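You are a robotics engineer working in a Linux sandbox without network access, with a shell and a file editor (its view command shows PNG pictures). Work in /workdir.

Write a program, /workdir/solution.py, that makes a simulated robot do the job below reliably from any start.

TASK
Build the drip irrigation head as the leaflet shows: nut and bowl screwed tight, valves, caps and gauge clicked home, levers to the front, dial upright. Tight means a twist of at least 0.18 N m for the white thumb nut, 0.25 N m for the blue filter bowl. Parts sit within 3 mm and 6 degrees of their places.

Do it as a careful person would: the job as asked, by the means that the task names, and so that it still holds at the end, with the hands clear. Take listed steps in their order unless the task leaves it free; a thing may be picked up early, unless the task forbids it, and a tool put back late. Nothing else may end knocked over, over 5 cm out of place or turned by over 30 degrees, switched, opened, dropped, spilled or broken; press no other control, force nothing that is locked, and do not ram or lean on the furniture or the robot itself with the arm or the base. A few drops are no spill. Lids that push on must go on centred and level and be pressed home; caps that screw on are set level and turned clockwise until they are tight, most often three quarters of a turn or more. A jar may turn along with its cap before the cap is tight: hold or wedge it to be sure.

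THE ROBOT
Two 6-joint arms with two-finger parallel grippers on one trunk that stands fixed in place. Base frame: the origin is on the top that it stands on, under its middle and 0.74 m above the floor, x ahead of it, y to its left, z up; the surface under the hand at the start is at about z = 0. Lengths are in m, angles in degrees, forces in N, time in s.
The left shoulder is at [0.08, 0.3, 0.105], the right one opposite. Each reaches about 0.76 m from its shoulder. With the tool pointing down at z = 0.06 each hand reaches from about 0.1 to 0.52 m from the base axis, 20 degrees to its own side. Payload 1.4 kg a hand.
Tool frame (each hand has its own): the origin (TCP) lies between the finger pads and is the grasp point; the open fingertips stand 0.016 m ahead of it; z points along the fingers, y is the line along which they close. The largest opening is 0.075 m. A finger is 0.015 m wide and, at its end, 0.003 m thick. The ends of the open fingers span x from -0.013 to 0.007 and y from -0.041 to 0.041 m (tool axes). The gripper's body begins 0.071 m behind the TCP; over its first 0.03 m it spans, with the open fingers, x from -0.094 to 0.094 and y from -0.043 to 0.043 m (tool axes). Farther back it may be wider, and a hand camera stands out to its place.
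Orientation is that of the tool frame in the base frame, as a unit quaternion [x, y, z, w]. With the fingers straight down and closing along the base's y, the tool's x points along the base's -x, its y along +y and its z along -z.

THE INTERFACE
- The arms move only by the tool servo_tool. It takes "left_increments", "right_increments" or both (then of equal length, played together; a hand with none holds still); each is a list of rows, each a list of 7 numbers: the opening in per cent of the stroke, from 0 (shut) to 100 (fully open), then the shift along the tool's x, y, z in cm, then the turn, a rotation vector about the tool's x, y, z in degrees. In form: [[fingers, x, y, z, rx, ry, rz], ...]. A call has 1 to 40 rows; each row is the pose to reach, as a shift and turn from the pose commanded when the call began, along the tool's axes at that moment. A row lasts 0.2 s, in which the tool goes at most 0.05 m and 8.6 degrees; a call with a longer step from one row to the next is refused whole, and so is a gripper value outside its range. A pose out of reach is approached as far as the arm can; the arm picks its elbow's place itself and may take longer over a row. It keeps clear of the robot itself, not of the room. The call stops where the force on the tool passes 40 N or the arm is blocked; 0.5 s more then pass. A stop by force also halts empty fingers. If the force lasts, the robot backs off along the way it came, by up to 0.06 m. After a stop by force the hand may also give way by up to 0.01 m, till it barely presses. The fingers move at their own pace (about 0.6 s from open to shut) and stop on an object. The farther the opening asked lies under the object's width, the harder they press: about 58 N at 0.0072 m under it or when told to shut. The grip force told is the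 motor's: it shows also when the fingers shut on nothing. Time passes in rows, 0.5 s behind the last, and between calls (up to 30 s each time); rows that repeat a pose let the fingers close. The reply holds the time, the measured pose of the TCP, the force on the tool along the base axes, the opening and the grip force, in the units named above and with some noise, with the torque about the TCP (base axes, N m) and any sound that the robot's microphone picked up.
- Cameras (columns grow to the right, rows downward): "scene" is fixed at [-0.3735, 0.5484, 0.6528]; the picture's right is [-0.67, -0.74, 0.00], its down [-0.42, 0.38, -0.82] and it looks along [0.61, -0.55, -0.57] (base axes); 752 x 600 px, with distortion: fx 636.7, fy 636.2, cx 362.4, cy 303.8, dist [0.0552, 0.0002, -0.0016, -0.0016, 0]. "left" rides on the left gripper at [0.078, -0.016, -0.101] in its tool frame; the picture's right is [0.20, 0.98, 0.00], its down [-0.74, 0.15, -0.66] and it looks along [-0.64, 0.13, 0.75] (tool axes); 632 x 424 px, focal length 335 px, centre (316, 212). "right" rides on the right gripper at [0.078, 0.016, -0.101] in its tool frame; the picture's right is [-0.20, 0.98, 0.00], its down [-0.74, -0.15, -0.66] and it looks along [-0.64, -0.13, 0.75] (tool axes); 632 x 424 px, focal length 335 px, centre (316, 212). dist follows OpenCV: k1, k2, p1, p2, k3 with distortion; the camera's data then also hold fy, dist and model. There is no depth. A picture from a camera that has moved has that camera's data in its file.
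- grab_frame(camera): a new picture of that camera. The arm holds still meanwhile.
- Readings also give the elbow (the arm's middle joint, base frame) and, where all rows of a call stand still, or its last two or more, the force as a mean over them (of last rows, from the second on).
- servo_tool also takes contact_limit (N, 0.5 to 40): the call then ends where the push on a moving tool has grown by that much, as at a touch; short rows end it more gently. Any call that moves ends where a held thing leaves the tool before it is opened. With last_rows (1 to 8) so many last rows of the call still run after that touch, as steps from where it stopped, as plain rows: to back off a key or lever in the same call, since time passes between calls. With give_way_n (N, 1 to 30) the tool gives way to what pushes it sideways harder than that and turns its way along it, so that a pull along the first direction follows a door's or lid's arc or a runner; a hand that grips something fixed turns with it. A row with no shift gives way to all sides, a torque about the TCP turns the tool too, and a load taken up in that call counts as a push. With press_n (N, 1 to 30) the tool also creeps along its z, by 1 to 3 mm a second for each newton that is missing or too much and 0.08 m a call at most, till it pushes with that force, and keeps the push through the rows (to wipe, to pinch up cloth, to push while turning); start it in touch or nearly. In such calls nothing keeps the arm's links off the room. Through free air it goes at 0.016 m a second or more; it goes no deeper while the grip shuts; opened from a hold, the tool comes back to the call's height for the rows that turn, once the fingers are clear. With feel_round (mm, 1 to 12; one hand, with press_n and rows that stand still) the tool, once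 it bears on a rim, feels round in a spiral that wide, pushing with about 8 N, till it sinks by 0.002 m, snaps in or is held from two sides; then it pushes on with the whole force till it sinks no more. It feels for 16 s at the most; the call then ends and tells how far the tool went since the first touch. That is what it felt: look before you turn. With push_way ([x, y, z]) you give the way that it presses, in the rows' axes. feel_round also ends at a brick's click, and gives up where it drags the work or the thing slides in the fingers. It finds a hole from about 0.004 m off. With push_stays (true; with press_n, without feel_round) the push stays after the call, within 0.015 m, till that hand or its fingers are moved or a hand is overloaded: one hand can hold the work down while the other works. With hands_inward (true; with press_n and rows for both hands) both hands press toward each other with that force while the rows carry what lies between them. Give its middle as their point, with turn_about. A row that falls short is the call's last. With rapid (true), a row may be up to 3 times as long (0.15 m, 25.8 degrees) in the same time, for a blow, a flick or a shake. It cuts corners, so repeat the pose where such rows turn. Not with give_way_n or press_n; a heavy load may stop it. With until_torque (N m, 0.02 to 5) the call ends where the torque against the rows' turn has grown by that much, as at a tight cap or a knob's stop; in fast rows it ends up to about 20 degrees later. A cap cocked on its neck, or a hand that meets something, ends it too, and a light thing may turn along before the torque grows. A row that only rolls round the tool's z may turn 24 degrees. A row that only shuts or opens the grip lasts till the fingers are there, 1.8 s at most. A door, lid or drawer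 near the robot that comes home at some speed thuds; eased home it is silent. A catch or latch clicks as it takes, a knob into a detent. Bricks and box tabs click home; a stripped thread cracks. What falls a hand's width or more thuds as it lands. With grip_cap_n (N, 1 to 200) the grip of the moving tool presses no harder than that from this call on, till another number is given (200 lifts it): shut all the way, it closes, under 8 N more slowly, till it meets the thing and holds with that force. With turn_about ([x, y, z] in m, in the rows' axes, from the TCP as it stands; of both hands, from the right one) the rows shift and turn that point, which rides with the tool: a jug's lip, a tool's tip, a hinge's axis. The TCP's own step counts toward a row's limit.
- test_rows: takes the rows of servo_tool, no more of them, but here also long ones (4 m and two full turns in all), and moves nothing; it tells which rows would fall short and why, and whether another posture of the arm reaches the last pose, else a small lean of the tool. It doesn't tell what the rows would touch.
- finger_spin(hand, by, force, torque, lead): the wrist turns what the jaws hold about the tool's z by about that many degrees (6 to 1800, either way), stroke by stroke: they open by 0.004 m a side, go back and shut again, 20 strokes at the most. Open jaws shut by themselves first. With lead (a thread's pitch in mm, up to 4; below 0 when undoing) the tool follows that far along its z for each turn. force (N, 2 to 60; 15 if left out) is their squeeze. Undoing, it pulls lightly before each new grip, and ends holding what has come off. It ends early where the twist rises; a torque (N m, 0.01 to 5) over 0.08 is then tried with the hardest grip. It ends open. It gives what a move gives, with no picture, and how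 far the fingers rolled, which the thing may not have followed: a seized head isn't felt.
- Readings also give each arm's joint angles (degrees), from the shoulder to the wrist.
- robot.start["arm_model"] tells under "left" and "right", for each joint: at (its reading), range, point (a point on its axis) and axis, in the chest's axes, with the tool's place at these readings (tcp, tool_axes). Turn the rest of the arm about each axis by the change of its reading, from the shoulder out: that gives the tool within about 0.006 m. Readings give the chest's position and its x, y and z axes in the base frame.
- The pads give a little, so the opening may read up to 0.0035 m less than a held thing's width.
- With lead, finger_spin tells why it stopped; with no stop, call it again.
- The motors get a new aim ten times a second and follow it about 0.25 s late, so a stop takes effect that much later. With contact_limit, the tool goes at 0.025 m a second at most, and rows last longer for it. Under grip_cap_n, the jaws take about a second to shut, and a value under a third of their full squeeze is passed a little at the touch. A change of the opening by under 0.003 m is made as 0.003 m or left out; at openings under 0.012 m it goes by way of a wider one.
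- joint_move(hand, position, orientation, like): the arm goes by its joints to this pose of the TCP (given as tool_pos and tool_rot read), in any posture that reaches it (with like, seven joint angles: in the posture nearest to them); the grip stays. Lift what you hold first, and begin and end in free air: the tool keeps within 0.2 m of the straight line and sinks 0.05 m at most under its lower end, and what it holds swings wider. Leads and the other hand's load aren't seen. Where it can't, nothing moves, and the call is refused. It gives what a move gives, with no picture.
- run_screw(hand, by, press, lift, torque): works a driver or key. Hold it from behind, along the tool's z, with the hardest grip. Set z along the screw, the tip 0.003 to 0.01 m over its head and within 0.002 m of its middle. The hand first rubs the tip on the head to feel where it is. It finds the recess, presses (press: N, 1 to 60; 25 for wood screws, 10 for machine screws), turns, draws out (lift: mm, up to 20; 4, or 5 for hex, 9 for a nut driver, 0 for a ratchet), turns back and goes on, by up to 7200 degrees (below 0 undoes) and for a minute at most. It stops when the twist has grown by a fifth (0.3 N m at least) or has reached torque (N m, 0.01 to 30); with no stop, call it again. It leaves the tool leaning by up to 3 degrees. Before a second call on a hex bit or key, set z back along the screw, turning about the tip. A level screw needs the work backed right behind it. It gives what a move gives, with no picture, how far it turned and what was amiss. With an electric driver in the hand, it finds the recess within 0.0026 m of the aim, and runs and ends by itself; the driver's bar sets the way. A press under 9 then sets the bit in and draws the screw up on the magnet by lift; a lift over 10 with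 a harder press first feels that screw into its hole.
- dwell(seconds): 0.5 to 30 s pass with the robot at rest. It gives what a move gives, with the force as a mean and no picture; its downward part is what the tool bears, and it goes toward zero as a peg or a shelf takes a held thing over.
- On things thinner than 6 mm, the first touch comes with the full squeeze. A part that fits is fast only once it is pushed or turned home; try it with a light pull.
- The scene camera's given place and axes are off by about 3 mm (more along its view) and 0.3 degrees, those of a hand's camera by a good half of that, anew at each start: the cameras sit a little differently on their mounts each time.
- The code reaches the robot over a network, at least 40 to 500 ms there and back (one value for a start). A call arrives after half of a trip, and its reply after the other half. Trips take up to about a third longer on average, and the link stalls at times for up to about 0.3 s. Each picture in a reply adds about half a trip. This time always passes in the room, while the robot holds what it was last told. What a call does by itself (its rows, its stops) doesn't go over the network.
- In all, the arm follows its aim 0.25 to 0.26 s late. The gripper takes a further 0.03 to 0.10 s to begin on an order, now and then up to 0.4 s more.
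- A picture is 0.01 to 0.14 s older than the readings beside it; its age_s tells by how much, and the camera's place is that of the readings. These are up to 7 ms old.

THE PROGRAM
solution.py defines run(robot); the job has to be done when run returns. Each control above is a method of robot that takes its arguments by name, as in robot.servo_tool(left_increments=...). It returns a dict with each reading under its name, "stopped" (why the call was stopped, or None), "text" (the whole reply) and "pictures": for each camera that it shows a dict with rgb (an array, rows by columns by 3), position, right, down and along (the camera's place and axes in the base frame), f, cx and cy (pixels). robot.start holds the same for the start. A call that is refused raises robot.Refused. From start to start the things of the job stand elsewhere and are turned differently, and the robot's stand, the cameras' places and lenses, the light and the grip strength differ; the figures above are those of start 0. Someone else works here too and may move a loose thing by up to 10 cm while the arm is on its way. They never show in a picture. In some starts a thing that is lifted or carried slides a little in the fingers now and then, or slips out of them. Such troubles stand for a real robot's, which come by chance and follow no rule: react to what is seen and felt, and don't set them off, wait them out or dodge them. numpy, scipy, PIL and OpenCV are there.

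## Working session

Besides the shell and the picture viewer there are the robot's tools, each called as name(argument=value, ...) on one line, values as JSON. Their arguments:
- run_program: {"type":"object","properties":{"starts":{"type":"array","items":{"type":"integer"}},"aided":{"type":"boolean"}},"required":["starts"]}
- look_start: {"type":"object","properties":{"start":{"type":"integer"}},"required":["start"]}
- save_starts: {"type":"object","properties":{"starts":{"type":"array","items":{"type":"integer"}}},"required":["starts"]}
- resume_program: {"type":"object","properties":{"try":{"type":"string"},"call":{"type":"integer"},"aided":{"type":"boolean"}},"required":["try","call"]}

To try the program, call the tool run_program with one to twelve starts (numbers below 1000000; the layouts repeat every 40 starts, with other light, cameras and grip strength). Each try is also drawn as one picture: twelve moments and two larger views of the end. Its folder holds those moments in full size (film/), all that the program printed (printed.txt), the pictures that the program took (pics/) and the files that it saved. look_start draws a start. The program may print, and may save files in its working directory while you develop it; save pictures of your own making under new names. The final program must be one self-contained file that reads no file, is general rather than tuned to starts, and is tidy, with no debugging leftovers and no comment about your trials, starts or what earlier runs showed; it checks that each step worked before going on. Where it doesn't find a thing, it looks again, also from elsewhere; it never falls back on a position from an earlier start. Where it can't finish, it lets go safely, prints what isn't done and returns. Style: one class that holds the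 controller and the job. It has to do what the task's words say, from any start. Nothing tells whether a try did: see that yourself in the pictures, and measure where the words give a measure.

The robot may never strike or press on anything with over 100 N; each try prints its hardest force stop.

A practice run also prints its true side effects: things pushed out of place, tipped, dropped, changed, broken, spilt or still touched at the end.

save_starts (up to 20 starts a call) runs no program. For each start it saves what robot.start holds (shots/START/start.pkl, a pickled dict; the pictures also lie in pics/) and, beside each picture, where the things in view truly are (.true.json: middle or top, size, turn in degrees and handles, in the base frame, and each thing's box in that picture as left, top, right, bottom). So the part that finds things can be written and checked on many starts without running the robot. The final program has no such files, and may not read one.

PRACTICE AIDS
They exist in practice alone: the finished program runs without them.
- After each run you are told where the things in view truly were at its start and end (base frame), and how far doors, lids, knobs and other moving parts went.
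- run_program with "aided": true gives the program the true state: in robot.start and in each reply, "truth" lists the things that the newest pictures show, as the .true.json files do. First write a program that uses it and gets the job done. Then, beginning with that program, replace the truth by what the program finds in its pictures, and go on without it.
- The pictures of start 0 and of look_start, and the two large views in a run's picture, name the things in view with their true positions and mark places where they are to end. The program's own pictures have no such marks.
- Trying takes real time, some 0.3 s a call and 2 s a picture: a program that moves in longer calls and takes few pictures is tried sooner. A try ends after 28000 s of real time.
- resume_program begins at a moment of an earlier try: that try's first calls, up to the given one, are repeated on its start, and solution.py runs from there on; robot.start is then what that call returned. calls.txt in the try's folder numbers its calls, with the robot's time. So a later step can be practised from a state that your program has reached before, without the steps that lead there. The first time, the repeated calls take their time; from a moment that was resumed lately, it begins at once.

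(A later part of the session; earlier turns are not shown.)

```bash
cd /workdir && sed -n 300,530p src/40_job.py; cat src/50_plan.py
```

```text
    def leaning(self, arm, tool, point):
        """Joint readings that bring the point where that pose has it, with the tool leaning if it has to."""
        pivot = apply(tool, point)
        axis = np.cross(unit((pivot - arm.base) * [1, 1, 0]), Z)
        q = self.angles_for(arm, np.array([motion(pivot, np.r_[0, 0, 0, lean * DEG * axis]) @ tool
                                           for lean in range(0, 40, 2)]))
        return q[np.argmax(np.minimum(room_in_joints(q), 1.5 * DEG))]

    def set_fingers(self, arm, opening, rows=2, **options):
        arm.opening = float(np.clip(opening, 0, STROKE))
        return self.drive(arm, [arm.aim], hold=rows - 1, **options)

    def resume_control(self, arm):
        """Makes the arm's aim known again, after the robot has moved it in a way of its own."""
        goal = np.clip(arm.q, LOWEST, HIGHEST)
        tool = forward(arm.base, goal)[0]
        self.read(self.robot.joint_move(hand=arm.name, position=tool[:3, 3].tolist(),
                                        orientation=Rotation.from_matrix(tool[:3, :3]).as_quat().tolist()))
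        arm.aim, arm.way = goal, np.zeros(6)

    # ------------------------------------------------------------ looking

    def aim_view(self, arm, view, camera):
        view.pose = camera
        view.screens = hand_screens(camera @ inverse(nudged(arm.mount, arm.errors[30:])), arm.gap)

    def look(self, arm):
        """A picture by the hand's camera, whose place is found from the fixtures that it shows."""
        reply = self.robot.grab_frame(camera=arm.name)
        self.truth = reply.get("truth")  # dev
        view = make_view(reply["pictures"][arm.name])
        arm.q = backward(arm.base, view.pose @ inverse(arm.mount))
        guess = self.tool_of(arm) @ nudged(arm.mount, arm.errors[30:])
        pivot = guess[:3, 3] + 0.15 * guess[:3, 2]
        slopes = camera_model(arm, arm.q, arm.play, pivot)[1]
        doubt = 2 * (slopes @ arm.doubt @ slopes.T + UNEXPLAINED)
        self.aim_view(arm, view, guess)
        shape = placed(self.fixed_solids(), pose(-pivot))
        view.robot = joined(self.frame(), self.arm_solids(arm, arm.q)[:1], self.arm_solids(self.other(arm), self.other(arm).q))
        others = joined(self.loose_solids(), view.robot, self.leaflet)
        if arm.load is not None:
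            others = joined(others, placed(arm.load.kind.shape, self.tool_of(arm) @ arm.load.grasp))
        reach = 2.5 * view.f * (np.sqrt(np.trace(doubt[3:, 3:])) + np.sqrt(np.trace(doubt[:3, :3])) / 0.25) / 2
        reach = int(np.clip(reach, 6, 66))
        fits = []
        for roll in (0, -3.5, 3.5) if reach > 30 else (0,):
            start = pose(pivot, turn(roll * DEG * guess[:3, 2]))
            fit = fit_model(view, shape, start, doubt, others, reach, (10, 6, 4, 2.5, 2) if reach > 12 else (4, 2.5, 2))
            fits.append((fit, start))
        fit, start = max(fits, key=lambda pair: pair[0].score)
        view.anchored = fit.score > 0.42 and fit.count > 60 and fit.surprise < 6
        if view.anchored:
            pull = -(fit.information + np.linalg.inv(doubt)) @ fit.drift
            arm.sightings.append((arm.q, arm.play, pivot, pose(pivot) @ inverse(start) @ guess, fit.information, pull))
            calibrate(arm)
            self.aim_view(arm, view, self.tool_of(arm) @ nudged(arm.mount, arm.errors[30:]))
        if not view.anchored or fit.surprise > 3.5: print("    look", arm.name, "score %.2f n %d reach %d surprise %.1f" % (fit.score, fit.count, reach, fit.surprise), "moved", (twist_between(pose(pivot), view.pose @ inverse(guess) @ pose(pivot)) / np.r_[[MM] * 3, [DEG] * 3]).round(1))  # dev
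        self.robot.note("look", robot=view.robot, leaflet=self.leaflet, arm=arm.name, camera=view.pose, q=arm.q, play=arm.play, gap=arm.gap, bench=self.bench, tool=self.tool_of(arm), score=fit.score, anchored=view.anchored, sighting=arm.sightings[-1] if view.anchored else None, load=None if arm.load is None else (arm.load.kind.name, arm.load.grasp), parts=[(p.kind.name, p.pose, p.fitted) for p in self.parts])  # dev
        return view

    def viewpoints(self, arm, points):
        """Postures high over the bench, and which of the points the camera sees well from each."""
        q = self.random.uniform(np.array([-115, -35, 45, 35, -35, -110]) * DEG,
                                np.array([115, 45, 125, 86, 35, 110]) * DEG, (12000, 6))
        tools = forward(arm.base, q)[0]
        cameras = tools @ arm.mount
        keep = (tools[:, 2, 3] > 0.2) & (cameras[:, 2, 3] < 0.42) & (cameras[:, 2, 2] < -0.45)
        keep &= (arm.side * tools[:, 1, 3] > -0.05) & (np.abs(tools[:, 1, 3] - self.bench[1, 3]) < 0.7)
        q, cameras = q[keep], cameras[keep]
        keep = self.rooms(arm, q, self.obstacles(arm, parked=True), STROKE).min(1) > 0.03
        q, cameras = q[keep], cameras[keep]
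        local = apply(inverse(cameras), points)
        view = arm.first_view
        seen = sample(view.window, project(view, apply(view.pose, local))) > 0
        return q, seen & (length(local) < 0.48) & (cameras[:, None, 2, 3] > 0.58 * length(local))

    def visit(self, arm, q):
        """Looks from that posture, with open fingers and the other arm out of the way."""
        self.take_over(arm)
        arm.opening = STROKE
        self.travel(arm, q)
        return self.look(arm)

    def take_over(self, arm):
        """Leaves the bench to this arm."""
        self.busy, other = arm, self.other(arm)
        if np.abs(other.q - parked_posture(other)).max() > 5 * DEG:
            self.travel(other, parked_posture(other))

    # ------------------------------------------------------------ getting its bearings

    def scene_view(self, reply):
        view = make_view(reply["pictures"]["scene"])
        view.robot = joined(self.frame(), *[self.arm_solids(arm, arm.q) for arm in self.arms])
        return view

    def find_bench(self):
        """Finds the manifold, with the rack and the ring's stand, and the leaflet in the scene camera's pictures."""
        views = [self.scene_view(self.robot.start)]
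        for arm in self.arms:
            self.follow(arm, [raised(arm.q, 15 * DEG)])
        seeds = [pose([0.26, y, 0]) for y in np.arange(-0.35, 0.36, 0.14)]
        doubt = spread([0.01, 0.01, 0.002], [0.3 * DEG, 0.3 * DEG, 2 * DEG])
        for swing in (55, 5, 95, 30):
            for arm in self.arms:
                self.travel(arm, parked_posture(arm, swing * DEG))
            views.append(self.scene_view(self.robot.grab_frame(camera="scene")))
            fits = [search_bench(view, FIXTURES, seeds, (0.12, 0.08), view.robot, doubt) for view in views[-2:]]
            fit = max(fits, key=lambda fit: fit.score * min(fit.count, 300))
            bench = pose(fit.pose[:3, 3] * [1, 1, 0], about(2, turn_vector(fit.pose[:3, :3])[2]))
            place, sure = find_leaflet(views, [hidden_by(view, view.robot) for view in views], fit.pose)
            print("bench %.2f %d leaflet %.2f" % (fit.score, fit.count, sure), place[:2, 3], turn_vector(place[:3, :3])[2] / DEG)  # dev
            if fit.score > 0.5 and fit.count > 150:
                self.bench, self.leaflet = bench, placed(LEAFLET, bench @ inverse(fit.pose) @ place)
                if sure > 0.15:
                    break
        if self.bench is None:
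            raise Trouble("the manifold was not found")
        self.robot.note("bench", bench=self.bench, leaflet=bench @ inverse(fit.pose) @ place, sure=sure)  # dev

    def find_errors(self, arm):
        """Looks at the fixtures from postures that lie far apart, which shows the arm's errors."""
        self.take_over(arm)
        marks = apply(self.bench, np.vstack([lattice([0], np.arange(-0.2, 0.31, 0.04), [0.03]), RACK_HOLES]))
        q, seen = self.viewpoints(arm, marks)
        apart = np.full(len(q), 1.3)
        for attempt in range(12):
            if len(arm.sightings) == 4:
                return
            if attempt in (4, 8) and len(arm.sightings) < 2:
                arm.errors, arm.doubt, arm.sightings, arm.local = 0 * arm.errors, spread(ERROR_SPREAD), [], None
            best = np.argmax(np.minimum(seen.sum(1), 9) / 9 + 0.5 * apart - 0.1 * length(q - arm.q))
            apart = np.minimum(apart, length(q - q[best]))
            self.visit(arm, q[best])
        if len(arm.sightings) < 2:
            raise Trouble("the %s hand's camera does not make out the manifold" % arm.name)

    # ------------------------------------------------------------ finding the parts

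    def search(self, found, near=None, looks=24):
        """Looks over the bench from ever new places, at first near the point given, until found() holds."""
        if found():
            return True
        spans = [np.arange(low, high, 0.025) for low, high in BENCH_TOP.T]
        points = apply(self.bench, lattice(*spans, [0.015]))
        points = points[distance_to(joined(self.leaflet, self.frame()), points) > 0.01]
        middle, span = (self.bench[:3, 3], 0.45) if near is None else (near, 0.12)
        worth = np.exp(-(length(points - middle) / span) ** 2) + 0.01
        options = [(arm, *self.viewpoints(arm, points)) for arm in self.arms]
        for _ in range(looks):
            merits = [seen @ worth / (3 + length(q - arm.q) + 2 * (arm is not self.busy)) for arm, q, seen in options]
            side = int(merits[1].max(initial=0) > merits[0].max(initial=0))
            (arm, q, seen), best = options[side], merits[side].argmax()
            view = self.visit(arm, q[best])
            self.take_stock(view)
            worth[seen[best]] *= np.where(in_sight(view, points[seen[best]], joined(view.robot, self.fixed_solids())),
                                          0.03, 0.5)
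            seen[best] = False
            if found():
                return True
        return False

    def stations(self, kind):
        """Poses off the bare bench at which a part of that kind may stand, and those that such parts were seen at."""
        stands = [RING_STAND] if kind is RING else RACK_HOLES if kind.racked else []
        seats = [seat.loose for seat in self.seats if not seat.done][:1]
        return ([self.bench @ pose(stand) for stand in stands] + [part.pose for part in self.loose_parts(kind)]
                + [place.pose for place in seats if place.kind is kind])

    def note_part(self, view, part, fit):
        """Takes over what the fit says of a part; a turn that the view doesn't show stays as it was."""
        same = part.kind is fit.kind and angle_between(part.pose[:3, 2], fit.pose[:3, 2]) < 15 * DEG
        turned = read_turn(view, fit.kind, fit.pose)
        part.turn_known = turned is not None or same and part.turn_known
        part.pose = turned if turned is not None else turned_like(fit.pose, part.pose) if same else fit.pose
        part.kind, part.quality = fit.kind, fit.quality

    def take_stock(self, view, near=None):
        """Brings the list of loose parts up to date with the view, all over or only round the point near."""
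        def wanted(point):
            return near is None or length((point - near)[:2]) < 0.11

        def overlap(one, other):
            return distance_to(placed(one.kind.shape, one.pose), apply(other.pose, other.kind.middle[None]))[0] < 0.004

        known, unknown = self.fixed_solids(), joined(view.robot, self.leaflet)
        weigh_colours(view, self.bench, known, unknown)
        others, expected = joined(known, unknown), []
        for part in self.loose_parts():
            shape = placed(part.kind.shape, part.pose)
            outline = silhouette(view, shape, joined(others, self.loose_solids(but=part)))
            if outline.share > 0.45 and outline.whole > 0.65 and wanted(part.pose[:3, 3]):
                expected.append((part, bare_share(view, outline)))
            elif outline.whole > 0:
                mark_explained(view, shape)
        kinds = [kind for kind in KINDS if any(seat.kind is kind and not seat.done for seat in self.seats)]
        confirmed = []
        for fit in find_parts(view, kinds, self.stations, others, wanted):
            part = next((part for part in self.loose_parts() if overlap(part, fit) or overlap(fit, part)), None)
            if part is None:
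                part = SimpleNamespace(kind=None, pose=fit.pose, fitted=False, quality=0.0, turn_known=False)
                self.parts.append(part)
            if fit.quality * (1 if part.kind is fit.kind else 0.75) > part.quality:
                self.note_part(view, part, fit)
            confirmed.append(part)
        for part, bare in expected:
            if any(part is other for other in confirmed):
                continue
            fit = judge(view, part.kind, part.pose, joined(others, self.loose_solids(but=part)))
            if fit.score > 0.55 and fit.cover > 0.1:
                if fit.quality > part.quality:
                    self.note_part(view, part, fit)
            elif length(part.pose[:3, 3] - view.pose[:3, 3]) < 0.55:
                part.quality *= 0.6
                if bare > 0.6 or part.quality < 0.3:
                    self.forget(part)

    def forget(self, part):
        self.parts = [other for other in self.parts if other is not part]
        self.last_seen = part.pose[:3, 3] * [1, 1, 0]

    def all_found(self):
        """Whether a part has been seen well for each seat that is still empty."""
        return all(sum(part.quality > 0.9 for part in self.loose_parts(kind))
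                   >= sum(seat.kind is kind and not seat.done for seat in self.seats) for kind in KINDS)

    # ------------------------------------------------------------ choosing grasps and places

    def make_seats(self):
        """The parts' seats in the leaflet's order.

        Heights are those of a part's foot: where it is to end, where it rests before it is fastened, and where
        it passes the rims on its way down.
        """
        def add(kind, y, home, loose, rims, fastening=None, thread=None):
            def place(final):
                return make_place(kind, self.bench @ pose([0, y * MM, loose * MM]), np.array(rims) * MM, final,
                                  pushed=final and fastening == "push")

            self.seats.append(SimpleNamespace(kind=kind, pose=self.bench @ pose([0, y * MM, home * MM]), done=False,
                                              part=None, loose=place(False), final=place(True), fastening=fastening,
                                              thread=thread))

        add(RING, FILTER_Y, 50, 68, [80])
        for number in range(4):
            add(PACK, FILTER_Y, 72 + 14 * number, 72 + 14 * number, [138, 125])
        add(NUT, FILTER_Y, 128, 135, [138], "screw", SimpleNamespace(pitch=1.2 * MM, grip=9 * MM, twist=0.18))
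        add(BOWL, FILTER_Y, 56, 65, [143, 128, 72], "screw", SimpleNamespace(pitch=3 * MM, grip=57 * MM, twist=0.25))
        add(GAUGE, GAUGE_Y, 44, 46, [58], "push")
        add(CAP, FILTER_Y, 156, 158, [167], "push")
        for colour, y in SOCKET_Y.items():
            add(VALVES[colour], y, 44, 46, [58], "push")
        for y in SOCKET_Y.values():
            add(HEAD, y, 99, 101, [112], "push")

    def free_spots(self, part, reach=0.0):
        """Clear spots on the bench that suit the one arm, the other, or both."""
        points = apply(self.bench, lattice(*[np.arange(low + 0.12, high - 0.1, 0.025) for low, high in BENCH_TOP.T], [0]))
        solids = joined(self.fixed_solids(), self.loose_solids(but=part), self.leaflet, self.frame())
        room = np.minimum(distance_to(solids, points + 0.012 * Z, 0.1), distance_to(solids, points + 0.1 * Z, 0.12) - 0.015)
        strain = np.array([(length((points - arm.base)[:, :2]) - 0.29) ** 2 for arm in self.arms])
        spots = []
        for weights in ((1, 0), (0, 1), (1, 1)) * 2:
            best = np.argmin(weights @ strain - 0.6 * room)
            if room[best] > 0.02 + max(part.kind.width / 2, reach):
                spots.append(points[best])
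            room = np.where(length(points - points[best]) < 0.08, 0, room)
        return spots

    def spare_places(self, part, lying):
        """Places where the part can be put down, upright or lying, to be gripped anew."""
        kind = part.kind
        if kind is RING:
            return [] if lying else [make_place(kind, self.bench @ pose(RING_STAND + 0.002 * Z))]
        if lying:
            rest = next(rest for rest in kind.rests if abs(rest[2, 2]) < 0.1)
            return [make_place(kind, pose(spot, about(2, yaw)) @ rest) for spot in self.free_spots(part, 0.55 * kind.height)
                    for yaw in SPINS[::2]]
        if kind.racked:
            holes = apply(self.bench, RACK_HOLES)
            empty = distance_to(self.loose_solids(but=part), holes + 0.01 * Z) > 0.012
            return [make_place(kind, pose(hole), [0.022]) for hole in holes[empty]]
        return [make_place(kind, pose(spot)) for spot in self.free_spots(part)]

    def grasp_costs(self, arm, part, place, grasps):
        """What speaks against holding the part at that place, and just above it, by each of the grasps."""
        kind, tools = part.kind, (place.pose @ grasps).reshape(-1, 4, 4)
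        costs = np.full(len(tools), np.inf)
        lean = np.arccos(-tools[:, 2, 2].clip(-1, 1))
        chosen = np.nonzero((lean < (26 if place.pushed else 61) * DEG) & (np.abs(tools[:, 2, 1]) < 0.3))[0]
        stages = np.array([tools[chosen], shifted(tools[chosen], place.rise * Z)])
        near = room_in_joints(backward(arm.base, stages)).min(0) > -6 * DEG
        chosen, stages = chosen[near], stages[:, near]
        if len(chosen):
            solids = self.obstacles(arm, but=part, parked=True)
            if kind is RING:
                solids = solids[length((solids["centre"] - place.pose[:3, 3])[:, :2]) > 0.01]
            q = self.angles_for(arm, stages)
            spare = room_in_joints(q).min(0)
            rooms = self.rooms(arm, q, solids, min(kind.width + 0.012, STROKE), floor=-0.001)
            rooms = rooms.reshape(q.shape[:2] + (-1,)).min(0)
            rooms[:, FINGERTIP_BALLS:] -= 0.002
            cost = 2 * np.maximum(1 - spare / (7 * DEG), 0) ** 2 + 0.3 * (np.maximum(1 - rooms / 0.012, 0) ** 2).sum(1)
            cost += (lean[chosen] / ((14 if place.pushed else 40) * DEG)) ** 2 + (tools[chosen, 2, 1] / 0.15) ** 2
            cost += 0.15 * (q[0, :, 5] / (90 * DEG)) ** 2 + (length(stages[0, :, :2, 3] - arm.base[:2]) / 0.45) ** 4
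            for failed in self.failed:
                away = twist_between(failed, stages[0])
                cost += 3 * np.exp(-(length(away[:, :3]) / 0.025) ** 2 - (length(away[:, 3:]) / (20 * DEG)) ** 2)
            if kind is RING and place.final:
                outward = unit((place.pose[:3, 3] - arm.base) * [1, 1, 0])
                cost += 1 + (stages[0, :, :3, 3] - place.pose[:3, 3]) @ outward / 0.026
            costs[chosen] = np.where((spare > 1.0 * DEG) & (rooms.min(1) > 0), cost, np.inf)
        return costs.reshape(grasps.shape[:-2])

    def turn_away(self, arm, tools, settled):
        """What it costs to bring the hand round to those poses; more so once it has had its look."""
        turned = length(twist_between(self.tool_of(arm), tools.reshape(-1, 4, 4))[:, 3:]).reshape(tools.shape[:-2])
        if arm is not self.busy:
            return 0 * turned + (3 if settled else 0.8)
        return np.minimum(turned / (30 * DEG), 3) if settled else 0.1 * turned

    def plan(self, part, seat, settled=False):
        """The arm and the grasp with which the part's cheapest way to its seat begins.

        Each of the places that it may pass through gets the cost from there on, for each turn of the part.
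        """
        kind = part.kind
        grasps, own = self.grasps[kind.name]
        here = make_place(kind, part.pose)
        first = np.array([self.grasp_costs(arm, part, here, grasps) + own + self.turn_away(arm, part.pose @ grasps, settled)
                          for arm in self.arms])
        places = [seat.final, seat.loose] if seat.fastening == "push" else [seat.final]
        if kind is RING and length(part.pose[:3, 3] - apply(self.bench, RING_STAND)) > 0.007:
            places = []
        tables, total, to_go = [], first + np.inf, None
        for lying in (None, False, True) if np.isfinite(first.min()) else ():
            if lying is not None:
                places = places + self.spare_places(part, lying)
            tables += [[self.grasp_costs(arm, part, place, grasps) for arm in self.arms] for place in places[len(tables):]]
            if not places:
                continue
            turned = np.stack([np.roll(tables, -spin, 2) for spin in range(len(SPINS))], 1)
            barred = np.array([place.barred for place in places])
            final = np.array([[place.final] for place in places])
            to_go = barred + np.where(final, 0, 9 if kind is RING else np.inf)
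            for _ in range(4):
                onward = (turned + to_go[..., None, None, None]).min((0, 1))
                again = barred + 4 + (turned + own + onward).min((2, 3, 4))
                to_go = np.where(final, to_go, np.minimum(to_go, again))
            total = first + onward
            if total.min() < first.min() + (9 if lying is None else 15):
                break
        side, spin, tilt = np.unravel_index(total.argmin(), total.shape)
        return SimpleNamespace(cost=total.min(), arm=self.arms[side], grasp=grasps[spin, tilt], places=places, to_go=to_go)

    def choose_place(self, arm, places, to_go, settled):
        """The best place for the load as it sits in the fingers, and the pose that it is to rest at."""
        grasps = pose(axes=about(2, SPINS)) @ inverse(arm.load.grasp)
        costs = to_go + [self.grasp_costs(arm, arm.load, place, grasps) + self.turn_away(arm, place.pose @ grasps, settled)
                         for place in places]
        if not np.isfinite(costs.min()):
            raise Trouble("the %s cannot be put in its place as it is held" % arm.load.kind.name)
        number, spin = np.unravel_index(costs.argmin(), costs.shape)
        return places[number], places[number].pose @ pose(axes=about(2, SPINS[spin]))
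```

```bash
cd /workdir && cat src/60_do.py; cat dev/x_dev.py dev/e13.py dev/build.py dev/logger.py dev/calls.py
```

```text
    # ------------------------------------------------------------ taking hold and letting go

    def choose_part(self, seat):
        """The part that is on its way to the seat already, or else the one that is easiest to get there."""
        def candidates():
            return [part for part in self.loose_parts(seat.kind) if part.quality > 0.9]

        if any(part is seat.part for part in self.loose_parts(seat.kind)):
            return seat.part
        if not self.search(candidates, self.last_seen):
            raise Trouble("no %s is to be seen" % seat.kind.name)
        return min(candidates(), key=lambda part: self.plan(part, seat).cost)

    def reach_for(self, part, seat):
        """Brings a hand over the part for a close look, and returns the plan that holds after it."""
        plan = self.plan(part, seat)
        for _ in range(4):
            if not np.isfinite(plan.cost):
                self.forget(part)
                raise Trouble("the %s cannot be gripped where it lies" % seat.kind.name)
            arm, tool = plan.arm, part.pose @ plan.grasp
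            self.take_over(arm)
            arm.opening, self.trying = opening_for(part.kind, plan.grasp), tool
            self.travel(arm, self.leaning(arm, drawn_back(tool), PADS))
            part.quality = min(part.quality, 1.0)
            self.take_stock(self.look(arm), part.pose[:3, 3])
            print("  seen %s q %.1f turn_known %s" % (part.kind.name, part.quality, part.turn_known), self.versus(part.kind, part.pose))  # dev
            if part.kind is not seat.kind or part.quality <= 1.0:
                self.forget(part)
                raise Trouble("the %s is not where it was seen" % seat.kind.name)
            if part.kind.turns and part.pose[2, 2] > 0.9:
                self.search(lambda: part.turn_known, part.pose[:3, 3], 4)
            plan = self.plan(part, seat, settled=True)
            change = twist_between(drawn_back(part.pose @ plan.grasp), self.tool_of(arm))
            print("  plan %s %.1f lean %.0f change" % (plan.arm.name, plan.cost, angle_between((part.pose @ plan.grasp)[:3, 2], -Z) / DEG), change / UNITS)  # dev
            if np.isfinite(plan.cost) and plan.arm is arm and length(change[:3]) < 0.02 and length(change[3:]) < 40 * DEG:
                return plan
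        raise Trouble("the %s does not stay in view" % seat.kind.name)

    def pick_up(self, part, plan):
        """Grips the part as planned and lifts it."""
        arm, kind, tool = plan.arm, part.kind, part.pose @ plan.grasp
        arm.opening, self.trying = opening_for(kind, plan.grasp), tool
        place = apply(tool, PADS)
        if kind is RING and part.pose[2, 3] < 0.006:
            place -= 0.004 * Z
        self.approach(arm, tool, PADS, 0.01 if kind is RING else 0.018, 1.0 * MM)
        self.sink(arm, PADS, place - 0.002 * Z * (kind is RING))
        self.trim(arm, PADS, place, 1.5 * MM)
        print("  at grasp", twist_between(tool, self.tool_of(arm)) / UNITS)  # dev
        if apply(self.tool_of(arm), PADS)[2] > place[2] + 0.004:
            raise Trouble("the fingers stand on something at the %s" % kind.name)
        self.squeeze(arm, span_of(kind, plan.grasp), kind.squeeze, kind.name)
        tool = self.tool_of(arm)
        if kind is RING:
            tool = shifted(tool, (place - apply(tool, PADS))[2] * Z)
        self.forget(part)
        part.grasp = part.gripped = centred(kind, inverse(tool) @ part.pose)
        part.gap, part.plan, arm.load = arm.gap, plan, part
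        self.glide(arm, shifted(tool, 0.03 * Z))

    def squeeze(self, arm, span, force, name):
        self.set_fingers(arm, 0, rows=5, grip_cap_n=force)
        if not max(span - 0.005, span / 3) < arm.gap < span + 0.003:
            raise Trouble("the fingers did not close on the %s (gap %.0f mm)" % (name, arm.gap / MM))

    def check_load(self, arm):
        """Looks how the load sits in the fingers: as it was gripped, unless it has clearly slid."""
        view, load = self.look(arm), arm.load
        tool = self.tool_of(arm)
        others = joined(self.fixed_solids(), self.loose_solids(), view.robot, self.leaflet)

        def fitted(grasp, shift, pitch, search):
            guess = tool @ grasp
            doubt = spread_at(spread([shift * MM, 0.5 * MM, shift * MM], np.array([0.5, pitch, 0.5]) * DEG),
                              tool @ pose(PADS), guess[:3, 3])
            doubt[3:, 3:] += np.outer(guess[:3, 2], guess[:3, 2]) * (4 * DEG * load.kind.lever) ** 2
            return fit_model(view, load.kind.shape, guess, doubt, others, search)

        fit = fitted(load.gripped, 0.8, 1.2, 0)
        slid = max((fitted(motion(PADS, np.r_[0, 0, 0, 0, pitch * DEG, 0]) @ load.gripped, 4, 6, 20)
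                    for pitch in ((0,) if fit.score > 0.6 else (0, -10, 10, -22, 22))), key=lambda fit: fit.score)
        print("  load %.2f %.1f" % (fit.score, fit.surprise), twist_between(load.gripped, inverse(tool) @ fit.pose) / UNITS, "slid %.2f" % slid.score, twist_between(load.gripped, inverse(tool) @ slid.pose) / UNITS, self.versus(load.kind, fit.pose))  # dev
        if slid.score > max(fit.score + 0.06, 0.35):
            fit, load.gripped = slid, inverse(tool) @ slid.pose
        if fit.score > 0.3:
            turned = read_turn(view, load.kind, fit.pose)
            load.grasp = inverse(tool) @ (fit.pose if turned is None else turned)
            load.gripped = turned_like(load.gripped, load.grasp)

    def let_go(self, arm):
        """Opens the fingers and draws the hand back to where it has the part in view."""
        self.relax(arm)
        part, arm.load = arm.load, None
        part.pose, part.quality = self.tool_of(arm) @ part.grasp, 1.0
        self.parts.append(part)
        self.set_fingers(arm, opening_for(part.kind, inverse(part.grasp)) - 0.002, rows=3)
        self.draw_back(arm)

    def draw_back(self, arm):
        tool = self.tool_of(arm)
        path = self.line_to(arm, shifted(tool, 0.02 * Z), PADS)
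        self.follow(arm, path + self.line_to(arm, drawn_back(tool), PADS, shifted(tool, 0.02 * Z)), 0.4, 2, touching=True)

    # ------------------------------------------------------------ bringing a part to a place

    def holding_at(self, arm, target, height=None):
        """The tool's pose with the load at the target, or with its foot at that height over it."""
        return shifted(target, 0 if height is None else (height - target[2, 3]) * Z) @ inverse(arm.load.grasp)

    def foot_of(self, arm):
        return (self.tool_of(arm) @ arm.load.grasp)[:3, 3]

    def carry(self, arm):
        """Carries the load over the best place for it, and returns the place and the pose to rest at."""
        plan = arm.load.plan
        place, target = self.choose_place(arm, plan.places, plan.to_go, False)
        for _ in range(3):
            self.trying = self.holding_at(arm, target)
            height = 0.158 if place.final and place.kind is RING else target[2, 3] + place.rise + 0.006
            self.travel(arm, self.leaning(arm, self.holding_at(arm, target, height), arm.load.grasp[:3, 3]))
            self.check_load(arm)
            before, (place, target) = target, self.choose_place(arm, plan.places, plan.to_go, True)
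            if length(target[:3, 3] - before[:3, 3]) < 0.002 and angle_between(self.trying[:3, 0], self.holding_at(arm, target)[:3, 0]) < 20 * DEG:
                return place, target
        raise Trouble("the %s does not sit still in the fingers" % arm.load.kind.name)

    def pass_rim(self, arm, target, rim, bottom, narrow):
        """Lowers the load's foot past a rim; where it stands on the rim, it lifts it and tries round about."""
        entry, depth = max(rim - 0.004, bottom), max(rim - 0.014, bottom - 0.002 * narrow)
        for offset in SEEK:
            aim = shifted(target, offset)
            self.approach(arm, self.holding_at(arm, aim, entry), arm.load.grasp[:3, 3], rim + 0.004 - entry,
                          (0.6 if narrow else 1.5) * MM)
            if narrow or offset.any():
                self.check_load(arm)
                self.trim(arm, arm.load.grasp[:3, 3], aim[:3, 3], 0.4 * MM)
            foot, goal = arm.load.grasp[:3, 3], self.holding_at(arm, aim, entry)
            print("  over rim %.0f" % (rim / MM), twist_between(target, self.tool_of(arm) @ arm.load.grasp) / UNITS)  # dev
            self.sink(arm, foot, apply(goal, foot), self.line_to(arm, self.holding_at(arm, aim, depth), foot, goal))
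            print("  sunk", twist_between(target, self.tool_of(arm) @ arm.load.grasp) / UNITS, arm.force, self.versus(arm.load.kind, target))  # dev
            if self.foot_of(arm)[2] < max((rim - 0.0025 + max(depth, bottom)) / 2, bottom + 0.002):
                return
            self.glide(arm, self.holding_at(arm, aim, rim + 0.007), foot, touching=True)
        raise Trouble("the %s does not go in" % arm.load.kind.name)

    def set_down(self, arm, place, target):
        """Lowers the load until it rests at the target."""
        height = target[2, 3]
        for rim, following in zip(place.rims, place.rims[1:] + [None]):
            self.pass_rim(arm, target, rim, height if following is None else following + 0.005, following is None)
        foot = arm.load.grasp[:3, 3]
        if not place.rims:
            self.approach(arm, self.holding_at(arm, target), foot, 0.008, 1.5 * MM)
            self.sink(arm, foot, target[:3, 3] - 0.003 * Z)
        for press in (0.002, 0.006, 0.012):
            if self.foot_of(arm)[2] < height + 0.0015:
                return
            self.glide(arm, self.holding_at(arm, target, height - press), foot, touching=True)
        if self.foot_of(arm)[2] > height + 0.004:
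            raise Trouble("the %s does not come down to its place" % arm.load.kind.name)

    def push_home(self, arm):
        """Pushes the load down, ever harder, until it clicks."""
        snaps, rest = self.snaps, arm.aim
        for force in range(8, 45, 4):
            lead = jacobian(arm.base, arm.q, self.foot_of(arm))[:3].T @ (-force * Z) / STIFFNESS
            stopped = self.drive(arm, [rest + lead], 0.25, hold=2)["stopped"]
            if stopped or self.snaps > snaps:
                break
        print("  pushed", force, arm.force, self.foot_of(arm) / MM)  # dev
        self.drive(arm, [rest], 0.25)
        if self.snaps == snaps:
            raise Trouble("the %s did not click home" % arm.load.kind.name)

    def hook_ring(self, arm, target):
        """Leads the ring down the spindle, hooks one side over the neck and lays it level round it."""
        low = -self.holding_at(arm, target)[:3, 0]

        def goal(height, shift, tilt):
            return self.holding_at(arm, nudged(target, np.r_[shift * MM * low, tilt * DEG * np.cross(Z, low)]), height * MM)

        self.glide(arm, goal(90, 3, 8), arm.load.grasp[:3, 3])
        self.check_load(arm)
        self.approach(arm, goal(74, 3, 8), arm.load.grasp[:3, 3], 0.005, 0.6 * MM)
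        self.check_load(arm)
        foot = arm.load.grasp[:3, 3]
        self.trim(arm, foot, apply(goal(79, 3, 8), foot), 0.5 * MM)
        for step in ((68, 3, 8), (66, -3, 7), (64, -4, 0), (64, 0, 0)):
            self.glide(arm, goal(*step), foot, touching=True)
            print("  hook", step, twist_between(target, self.tool_of(arm) @ arm.load.grasp) / UNITS, arm.force, self.versus(RING, target))  # dev
        if self.foot_of(arm)[2] > target[2, 3] + 0.003:
            raise Trouble("the ring does not go over the neck")

    def drop_ring(self, arm, target):
        """Opens the fingers a little and rolls the hand away from the spindle, so that the ring slides down."""
        self.relax(arm)
        part, arm.load = arm.load, None
        part.pose, part.quality = target, 1.0
        self.parts.append(part)
        tool = self.tool_of(arm)
        tips = np.array([0, 0, 0.0133])
        axis = np.cross(Z, unit((tool[:3, 3] - target[:3, 3]) * [1, 1, 0]))
        self.set_fingers(arm, 0.013, rows=3)
        print("  opened", twist_between(tool, self.tool_of(arm)) / UNITS, self.versus(RING, target))  # dev
        self.glide(arm, motion(apply(tool, tips), np.r_[0, 0, 0, 8 * DEG * axis]) @ tool, tips, touching=True)
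        print("  rolled", twist_between(tool, self.tool_of(arm)) / UNITS, self.versus(RING, target))  # dev
        self.draw_back(arm)

    # ------------------------------------------------------------ screwing

    def best_stroke(self, part, seat):
        """The arm that can turn the part farthest at a time, and its tool poses along that stroke."""
        tilts = np.array([0, 8, -8, 16, -16, 24, -24]) * DEG
        grasps = pose(seat.thread.grip * Z, about(2, -SPINS)[:, None] @ about(1, np.pi - tilts)) @ pose(-PADS)
        place = make_place(part.kind, seat.loose.pose)
        place.rise, strokes = -0.005, []
        for arm in self.arms:
            costs = self.grasp_costs(arm, part, place, grasps)
            for first, tilt in np.argwhere(np.isfinite(costs)):
                spins = np.roll(np.arange(len(SPINS)), -first)
                spins = spins[:np.argmin(np.isfinite(costs[spins, tilt]))]
                merit = len(spins) - 0.25 * costs[spins, tilt].sum() - abs(tilts[tilt]) / (5 * DEG)
                if len(spins) > 3:
                    strokes.append((merit, arm, place.pose @ grasps[spins, tilt]))
        if not strokes:
            raise Trouble("neither hand can turn the %s" % part.kind.name)
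        return max(strokes, key=lambda stroke: stroke[0])[1:]

    def screw_tight(self, part, seat):
        """Turns the part clockwise, stroke by stroke, until it takes clearly more twist than it has to hold."""
        kind, thread = part.kind, seat.thread
        arm, tools = self.best_stroke(part, seat)
        door = int(np.abs(self.angles_for(arm, tools)[:, 5]).argmin())
        travel = seat.loose.pose[2, 3] - seat.pose[2, 3]
        sunk = np.clip(seat.loose.pose[2, 3] - part.pose[2, 3], 0, travel)
        opening, self.trying = min(kind.width + 0.015, STROKE), tools[door]
        self.take_over(arm)
        arm.opening = opening
        self.travel(arm, self.leaning(arm, shifted(tools[door], (kind.height - thread.grip + 0.02) * Z), PADS))
        self.look(arm)
        self.glide(arm, shifted(tools[door], -sunk * Z))
        print("  stroke", arm.name, len(tools), door, "lean %.0f" % (angle_between(tools[0, :3, 2], -Z) / DEG))  # dev
        at, twists, tight = door, [], False
        while not tight and sunk < travel + 4 * thread.pitch:
            stroke = shifted(tools, -min(sunk, travel) * Z)
            self.follow(arm, self.angles_for(arm, stroke[at::-1]), 0.9, hold=2)
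            self.trim(arm, PADS, apply(stroke[0], PADS), 0.8 * MM)
            self.squeeze(arm, kind.width, np.interp((sunk - travel) / thread.pitch, (1, 2, 3), (22, 35, 58)), kind.name)
            for first in range(1, len(tools), 3):
                at = min(first + 2, len(tools) - 1)
                path = self.angles_for(arm, shifted(stroke[first:at + 1], -0.004 * Z))
                if self.follow(arm, path, 0.5, hold=2, touching=True)["stopped"]:
                    raise Trouble("the hand was stopped while it turned the %s" % kind.name)
                twists.append(arm.twist)
                sunk += thread.pitch * (at + 1 - first) / len(SPINS)
                running = np.clip(np.median(twists), 0.05, 0.15)
                tight = len(twists) > 1 and min(twists[-2:]) > running + 1.4 * thread.twist
                if tight:
                    break
            print("  stroke sunk %.1f" % (sunk / MM), twists[-5:], twist_between(stroke[at], self.tool_of(arm)) / UNITS, self.versus(kind, seat.pose))  # dev
            self.relax(arm)
            self.set_fingers(arm, opening, rows=3)
        stroke = shifted(tools, -min(sunk, travel) * Z)
        self.follow(arm, self.angles_for(arm, stroke[np.linspace(at, door, abs(at - door) + 1, dtype=int)]), 0.9, hold=2)
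        self.glide(arm, shifted(stroke[door], max(kind.height - thread.grip + 0.02, 0.05) * Z))
        part.pose = seat.pose
        if not tight:
            raise Trouble("the %s does not come tight" % kind.name)

    # ------------------------------------------------------------ the job

    def inspect(self, arm, part, seat):
        """Looks whether the part sits at its seat, and if so ticks the seat off."""
        view, kind = self.look(arm), part.kind
        home = turned_like(seat.pose, part.pose)
        others = joined(self.fixed_solids(), self.loose_solids(but=part), view.robot, self.leaflet)
        doubt = spread(np.array([0.5, 0.5, 3]) * MM, np.array([2, 2, 5 if kind.lever else 0.01]) * DEG)
        fit = max((fit_model(view, kind.shape, shifted(home, rise * Z), doubt, others) for rise in (0, 0.004, 0.008)),
                  key=lambda fit: fit.score)
        turned = read_turn(view, kind, fit.pose)
        found = fit.pose if turned is None else turned
        miss = twist_between(seat.pose, found)
        print("  inspect %s score %.2f n %d" % (kind.name, fit.score, fit.count), miss / UNITS, turned is not None, self.versus(kind, seat.pose))  # dev
        if fit.score < 0.35 or length(miss[:3]) > 0.003:
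            self.take_stock(view, seat.pose[:3, 3])
            raise Trouble("the %s does not sit right" % kind.name)
        part.pose, part.fitted, seat.done = turned_like(seat.pose, found), True, True

    def advance(self, seat):
        """Takes a part one move nearer to being fitted at the seat."""
        arm = self.busy
        if arm.load is None:
            part = seat.part = self.choose_part(seat)
            if seat.thread and length((part.pose - seat.pose)[:2, 3]) < 0.004:
                self.screw_tight(part, seat)
                return self.inspect(self.busy, part, seat)
            self.pick_up(part, self.reach_for(part, seat))
            arm = self.busy
        part = arm.load
        place, target = self.carry(arm)
        print("  to", "final" if place.final else "spare", target[:3, 3] / MM, "lean %.0f" % (angle_between(self.holding_at(arm, target)[:3, 2], -Z) / DEG))  # dev
        if place.final and part.kind is RING:
            self.hook_ring(arm, target)
            self.drop_ring(arm, target)
        else:
            self.set_down(arm, place, target)
            if place.pushed:
                self.push_home(arm)
            self.let_go(arm)
            part.pose = target
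        if place.final and not seat.thread:
            self.inspect(arm, part, seat)

    def back_off(self):
        """After a trouble, lifts the hand clear and notes its pose as one to avoid."""
        arm = self.busy
        if self.trying is not None:
            self.failed.append(self.trying)
        self.trying = None
        if arm.load is None and arm.opening < 0.001:
            self.set_fingers(arm, max(arm.gap + 0.012, 0.02))
        if self.tool_of(arm)[2, 3] < 0.22:
            self.draw_back(arm)

    def fill(self, seat):
        self.failed, self.last_seen = [], None
        for _ in range(14):
            try:
                self.advance(seat)
            except Trouble as trouble:
                print("trouble: %s" % trouble)
                self.back_off()
            if seat.done:
                return
        raise Trouble("the %s could not be fitted" % seat.kind.name)

    def prepare(self):
        self.find_bench()
        self.make_seats()
        for arm in self.arms:
            self.find_errors(arm)
        self.search(self.all_found)
KIND_OF={'ring':RING,'pack':PACK,'nut':NUT,'cap':CAP,'bowl':BOWL,'gauge':GAUGE,'head':HEAD}
def kind_of(t):
    w=t['name'].split(); return VALVES[w[0]] if w[-1]=='valve' else KIND_OF.get(w[-1])
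def true_origin(A):
    c=[t for t in A.robot.start['truth'] if 'ring' in t['name']][0]['centre']; return np.array([c[0]+0.02,c[1]-0.29,0])
def versus(A,kind,p):
    if not A.truth or not A.robot.start.get('truth'): return ''
    c=[t for t in A.truth if kind_of(t) is kind]
    if not c: return '| -'
    mid=apply(pose(true_origin(A))@inverse(A.bench)@p,kind.middle+[-0.008*kind.lever,0,0])
    t=min(c,key=lambda t:length(mid-t['centre']))
    return '| T d=%s yaw %.0f tilt %.0f z %.0f'%(((t['centre']-mid)/MM).round(0),t['yaw'],t['tilt'],t['foot_top_z'][0]/MM)
def clock(A): return [r['t'] for n,k,r in A.robot.log if 't' in r][-1]
def go(robot):
    import time; t0=time.process_time()
    A=Assembler(robot); A.prepare(); print('prepared',clock(A),[p.kind.name for p in A.parts])
    for seat in A.seats:
        print('==',seat.kind.name,'t %.0f cpu %.0f'%(clock(A),time.process_time()-t0))
        try: A.fill(seat)
        except Trouble as t:
            print('GAVE UP',t); break
    for arm in A.arms: A.take_over(arm)
"""python3 dev/build.py [extra.py ...] -> dev build with logger;  python3 dev/build.py final -> clean build"""
import sys,glob
parts=[open(f).read() for f in sorted(glob.glob('/workdir/src/[0-8]*.py'))]
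if sys.argv[1:]==['final']:
    s=''.join(parts)+open('/workdir/src/90_run.py').read()
    s=''.join(l for l in s.splitlines(True) if not l.rstrip().endswith('# dev'))
else:
    s=''.join(parts)+'\n\n'+open('/workdir/dev/logger.py').read()+'\n'+''.join(open(f).read() for f in sys.argv[1:])+'''
_dbg=[]
def print(*a,**k):
    if not _dbg: _dbg.append(open('dbg.txt','w'))
    _dbg[0].write(' '.join(str(x) for x in a)+'\\n'); _dbg[0].flush()
def run(robot):
    np.set_printoptions(precision=2,suppress=True,linewidth=200)
    robot=Logged(robot)
    try: go(robot)
    finally: robot.save()
'''
compile(s,'solution.py','exec')
open('/workdir/solution.py','w').write(s)
class Logged:
    """dev only: records every call and reply"""
    def __init__(self, robot):
        self._r = robot; self.Refused = robot.Refused; self.start = robot.start
        self.log = [('start', {}, self._strip(robot.start))]
    def _strip(self, r):
        d = {k: v for k, v in r.items() if k != 'pictures'}
        d['pictures'] = {c: {k: v for k, v in p.items() if k != 'rgb'} for c, p in r.get('pictures', {}).items()}
        return d
    def __getattr__(self, name):
        f = getattr(self._r, name)
        def call(**kw):
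            try:
                r = f(**kw)
            except self.Refused as e:
                self.log.append((name, kw, {'refused': str(e)})); raise
            self.log.append((name, kw, self._strip(r)))
            return r
        return call
    def note(self, what, /, **kw):
        self.log.append(('note:' + what, kw, {}))
    def save(self):
        import pickle
        pickle.dump(self.log, open('log.pkl', 'wb'))
"""calls.py RUN t0 t1: the calls of a run in that span of robot time"""
import sys,glob,pickle,numpy as np
np.set_printoptions(precision=1,suppress=True,linewidth=200)
L=pickle.load(open(glob.glob('/workdir/runs/%s*/log.pkl'%sys.argv[1])[0],'rb')); t0,t1=map(float,sys.argv[2:4]); t=0; out=[]
for i,(n,kw,r) in enumerate(L):
    if 't' in r:
        if t0<=r['t']<=t1:
            k=[k for k in kw if k.endswith('increments')]
            s='%s%d:%.1f'%(n[0],len(kw[k[0]]) if k else 0,r['t']-t)
            if len(sys.argv)>4 and k:
                a=[x[1] for x in L[i+1:i+2] if x[0]=='note:aim'][0]; nm=k[0].split('_')[0]
                s='%.1f %s q %s lag %s F %s T %s gap %.1f\n'%(r['t'],s,a['q']*57.296,(a['aim']-a['q'])*57.296,r[nm+'_ft_force'],r[nm+'_wrist_torque'][2],r[nm+'_finger_gap']*1e3)
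            out.append(s)
        t=r['t']
    elif n=='grab_frame' and t0<=t<=t1: out.append('LOOK')
print(' '.join(out))
```

```bash
cd /workdir && grep -n "^==\|^prepared" runs/025_start13/dbg.txt; python3 dev/calls.py 025 0 200; echo; sed -n '/== gauge/,/== yellow/p' runs/025_start13/dbg.txt | cut -c1-200 | head -90
```

```text
2:prepared 68.3 ['bowl', 'ring', 'pack', 'head', 'head', 'nut', 'cap', 'blue valve', 'red valve', 'green valve', 'pack', 'head', 'gauge', 'pack', 'pack', 'yellow valve', 'head']
3:== ring t 68 cpu 11
19:== pack t 109 cpu 12
33:== pack t 153 cpu 14
51:== pack t 203 cpu 15
70:== pack t 247 cpu 17
83:== nut t 293 cpu 19
108:== bowl t 741 cpu 21
130:== gauge t 972 cpu 23
143:== cap t 1005 cpu 25
156:== red valve t 1047 cpu 27
168:== blue valve t 1094 cpu 29
187:== yellow valve t 1148 cpu 33
s0:0.0 s4:1.8 s4:1.4 s10:2.6 s10:2.5 LOOK s13:4.9 LOOK s10:3.1 LOOK s11:3.0 LOOK s11:3.0 LOOK s15:4.0 s16:3.8 LOOK s11:3.3 LOOK s16:4.0 LOOK s17:4.2 LOOK s5:2.1 LOOK s6:3.1 LOOK s29:8.4 s7:2.0 LOOK s9:3.8 LOOK s9:3.1 LOOK s12:4.2 LOOK s24:6.4 LOOK s10:3.1 s3:1.1 s5:1.6 s5:1.8 s6:1.8 s13:3.1 LOOK s9:2.7 LOOK s7:2.2 s3:1.2 LOOK s3:1.4 s3:1.2 s5:1.6 s4:1.3 s7:2.0 s4:1.4 s2:1.1 s3:1.4 s9:2.3 s9:2.4 LOOK s10:3.2 LOOK s10:3.1 s3:1.1 s3:1.2 s5:1.6 s3:1.2 s3:1.2 s3:1.2 s3:1.1 s5:2.8 s7:2.0 s15:3.7 LOOK s7:2.2 s11:2.8 s7:2.0 LOOK s3:1.5 s3:1.1 s3:1.2 s8:2.2 s7:2.0 s2:1.0 s3:1.4 s10:2.6 LOOK s12:3.5 LOOK s10:3.1 s7:2.0 s3:1.2 s9:2.4 s8:2.3 LOOK s9:2.9 s3:1.1 s5:1.6 s5:2.8 s7:2.0 s12:3.0 LOOK s7:2.2 s9:2.4 s7:2.0 s3:1.2 LOOK s3:1.4 s3:1.2 s3:1.2 s3:1.2 s9:2.3 s6:1.8 s2:1.0 s3:1.4

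== gauge t 972 cpu 23
    look left score 0.56 n 101 reach 6 surprise 3.7 moved [ 1.8 -0.8  2.1 -0.4 -0.3  0.3]
  seen gauge q 3.7 turn_known True | T d=[ 0.  0. -1.] yaw -90 tilt 0 z 8
  plan left 0.4 lean 1 change [ 0.67 -2.7   2.47 -1.36 -0.28  0.37]
  at grasp [ 0.05  0.91 -0.4  -0.2  -0.23  0.37]
  load 0.75 1.6 [ 0.7  -0.02  0.96 -0.25  0.95  0.01] slid 0.75 [ 0.66 -0.02  1.02 -0.24  0.94  0.01] | T d=[ 2. -1. -0.] yaw -89 tilt 1 z 73
  to final [222.03 233.83  46.  ] lean 1
  load 0.74 1.5 [ 0.57 -0.05  0.95 -0.24  0.9   0.01] slid 0.74 [ 0.54 -0.03  1.01 -0.26  0.91  0.01] | T d=[ 2. -1. -1.] yaw -90 tilt 3 z 61
  over rim 58 [ 0.21 -0.07 14.42 -0.66 -1.68 -0.07]
  sunk [-0.17  0.21 -0.67 -0.01 -0.17  0.11] [ 0.9 -0.4  6.3] | T d=[ 2.  0. -1.] yaw -90 tilt 1 z 45
    ! 998.8 None snap [ 2.  -1.5 18.5]
  pushed 16 [ 2.  -1.5 18.5] [221.52 233.87  43.09]
  inspect gauge score 0.82 n 230 [-0.29  0.09  0.63 -0.22  0.45  0.22] True | T d=[2. 0. 0.] yaw -90 tilt 0 z 44
== cap t 1005 cpu 25
    look left score 0.49 n 255 reach 6 surprise 3.5 moved [-1.8 -1.8  0.2 -0.2  0.2  0.1]
  seen cap q 3.6 turn_known True | T d=[ 3.  1. -1.] yaw 136 tilt 0 z 0
  plan left 2.6 lean 15 change [ 0.1  -1.91 -0.47 -0.88  0.33  0.26]
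  at grasp [-1.11  0.35 -1.1   0.33  0.23 -0.46]
  load 0.55 1.5 [ 1.01 -0.2   0.59 -0.    0.04  0.  ] slid 0.61 [-0.28  0.15  4.27  0.05  4.66 -0.02] | T d=[ 3. -0. -1.] yaw 137 tilt 1 z 180
  to final [222.05 318.83 158.  ] lean 19
  load 0.56 0.3 [-0.1   0.02  0.22 -0.01 -0.08  0.  ] slid 0.60 [-1.47  0.34  2.07 -0.01 -2.68 -0.01] | T d=[-1. -1.  2.] yaw 136 tilt 9 z 173
  over rim 167 [-0.27  0.24 14.08  0.42 -4.61 -0.96]
  sunk [ 1.8   1.01 -1.52  0.35 -0.53 -0.13] [1.4 0.9 2.9] | T d=[2. 0. 2.] yaw 137 tilt 5 z 158
    ! 1040.0 None snap [ 2.7  2.1 16.9]
  pushed 20 [ 2.7  2.1 16.9] [221.45 320.61 149.79]
  inspect cap score 0.82 n 68 [-0.71 -0.25  0.42  0.44 -1.04 -0.  ] True | T d=[ 2.  0. -1.] yaw 137 tilt 0 z 155
== red valve t 1047 cpu 27
  seen red valve q 2.3 turn_known True | T d=[ 0. -0. -0.] yaw -90 tilt 0 z 8
  plan left 2.1 lean 10 change [ 2.51 -8.1  -4.15 -3.75 -3.62  0.6 ]
  at grasp [ 0.78 -0.8  -0.03 -0.33 -0.51 -0.26]
  load 0.58 2.1 [ 0.6   0.6  -0.48 -0.83  0.44  0.79] slid 0.58 [ 0.46  0.59 -0.68 -0.85  0.09  0.93] | T d=[ 3.  0. -0.] yaw -90 tilt 2 z 65
  to final [222.01 163.83  46.  ] lean 11
  load 0.56 1.4 [ 0.41  0.28 -0.45 -0.6   0.29 -0.06] slid 0.56 [ 0.36  0.28 -0.61 -0.58  0.09  0.26] | T d=[ 2.  0. -0.] yaw -89 tilt 3 z 63
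  over rim 58 [-0.2   0.3  18.06 -2.02 -2.04  0.13]
  sunk [-1.47  0.07  3.82 -0.42  0.05 -0.02] [0.  1.3 8.4] | T d=[2. 1. 5.] yaw -89 tilt 1 z 50
    ! 1087.8 None snap [-1.   0.8 18.4]
  pushed 8 [-1.   0.8 18.4] [219.94 164.04  42.8 ]
  inspect red valve score 0.66 n 160 [-0.47 -0.19  1.25 -1.33 -0.96  0.  ] True | T d=[2. 1. 0.] yaw -89 tilt 2 z 44
== blue valve t 1094 cpu 29
  seen blue valve q 2.6 turn_known True | T d=[ 1. -1. -1.] yaw -90 tilt 0 z 8
  plan left 0.7 lean 1 change [ 2.57 -1.96  4.28 -0.38 -0.87  1.75]
  at grasp [-0.16  0.35  6.01 -0.86 -0.78 -0.01]
trouble: the fingers stand on something at the blue valve
  seen blue valve q 2.6 turn_known True | T d=[ 0. -0.  0.] yaw -90 tilt 0 z 8
  plan left 1.1 lean 0 change [ 0.35  2.4   4.7  -1.54 -0.61 -1.15]
  at grasp [ 0.13  0.6  -0.41 -0.14  0.   -0.29]
  load 0.54 0.9 [-0.01 -0.11 -0.03 -0.01 -0.66  0.12] slid 0.50 [-0.2  -0.09 -1.22 -0.14 -1.79  0.13] | T d=[ 2.  0. -0.] yaw -90 tilt 0 z 69
  to final [222.   111.83  46.  ] lean 1
  load 0.49 0.7 [ 0.18 -0.13  0.11  0.05 -0.34  0.18] slid 0.49 [-0.13 -0.05 -0.82 -0.16 -1.43  0.13] | T d=[ 2. -1.  0.] yaw -91 tilt 2 z 62
  over rim 58 [-0.08  0.33 16.44 -1.17 -1.05 -0.6 ]
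  sunk [-0.08  0.26  7.35 -0.56 -0.62 -0.32] [ 3.3 -1.7  7.5] | T d=[1. 0. 7.] yaw -91 tilt 1 z 53
  load 0.49 0.9 [ 0.05 -0.09 -0.01 -0.05 -0.61 -0.03] slid 0.48 [-0.16 -0.1  -1.06 -0.16 -1.65  0.19] | T d=[ 3. -0. -0.] yaw -90 tilt 2 z 62
  over rim 58 [ 0.16 -0.29 16.25 -1.35 -1.4  -0.14]
  sunk [ 0.27  0.4   4.19 -0.27 -0.51 -0.16] [ 1.  -0.9  8. ] | T d=[1. 0. 5.] yaw -90 tilt 0 z 50
    ! 1142.4 None snap [ 0.7 -0.3 20.6]
  pushed 12 [ 0.7 -0.3 20.6] [222.07 111.96  42.77]
  inspect blue valve score 0.61 n 136 [-0.12  0.38 -0.03 -0.06 -0.4   0.7 ] True | T d=[1. 0. 0.] yaw -90 tilt 1 z 44
== yellow valve t 1148 cpu 33
```

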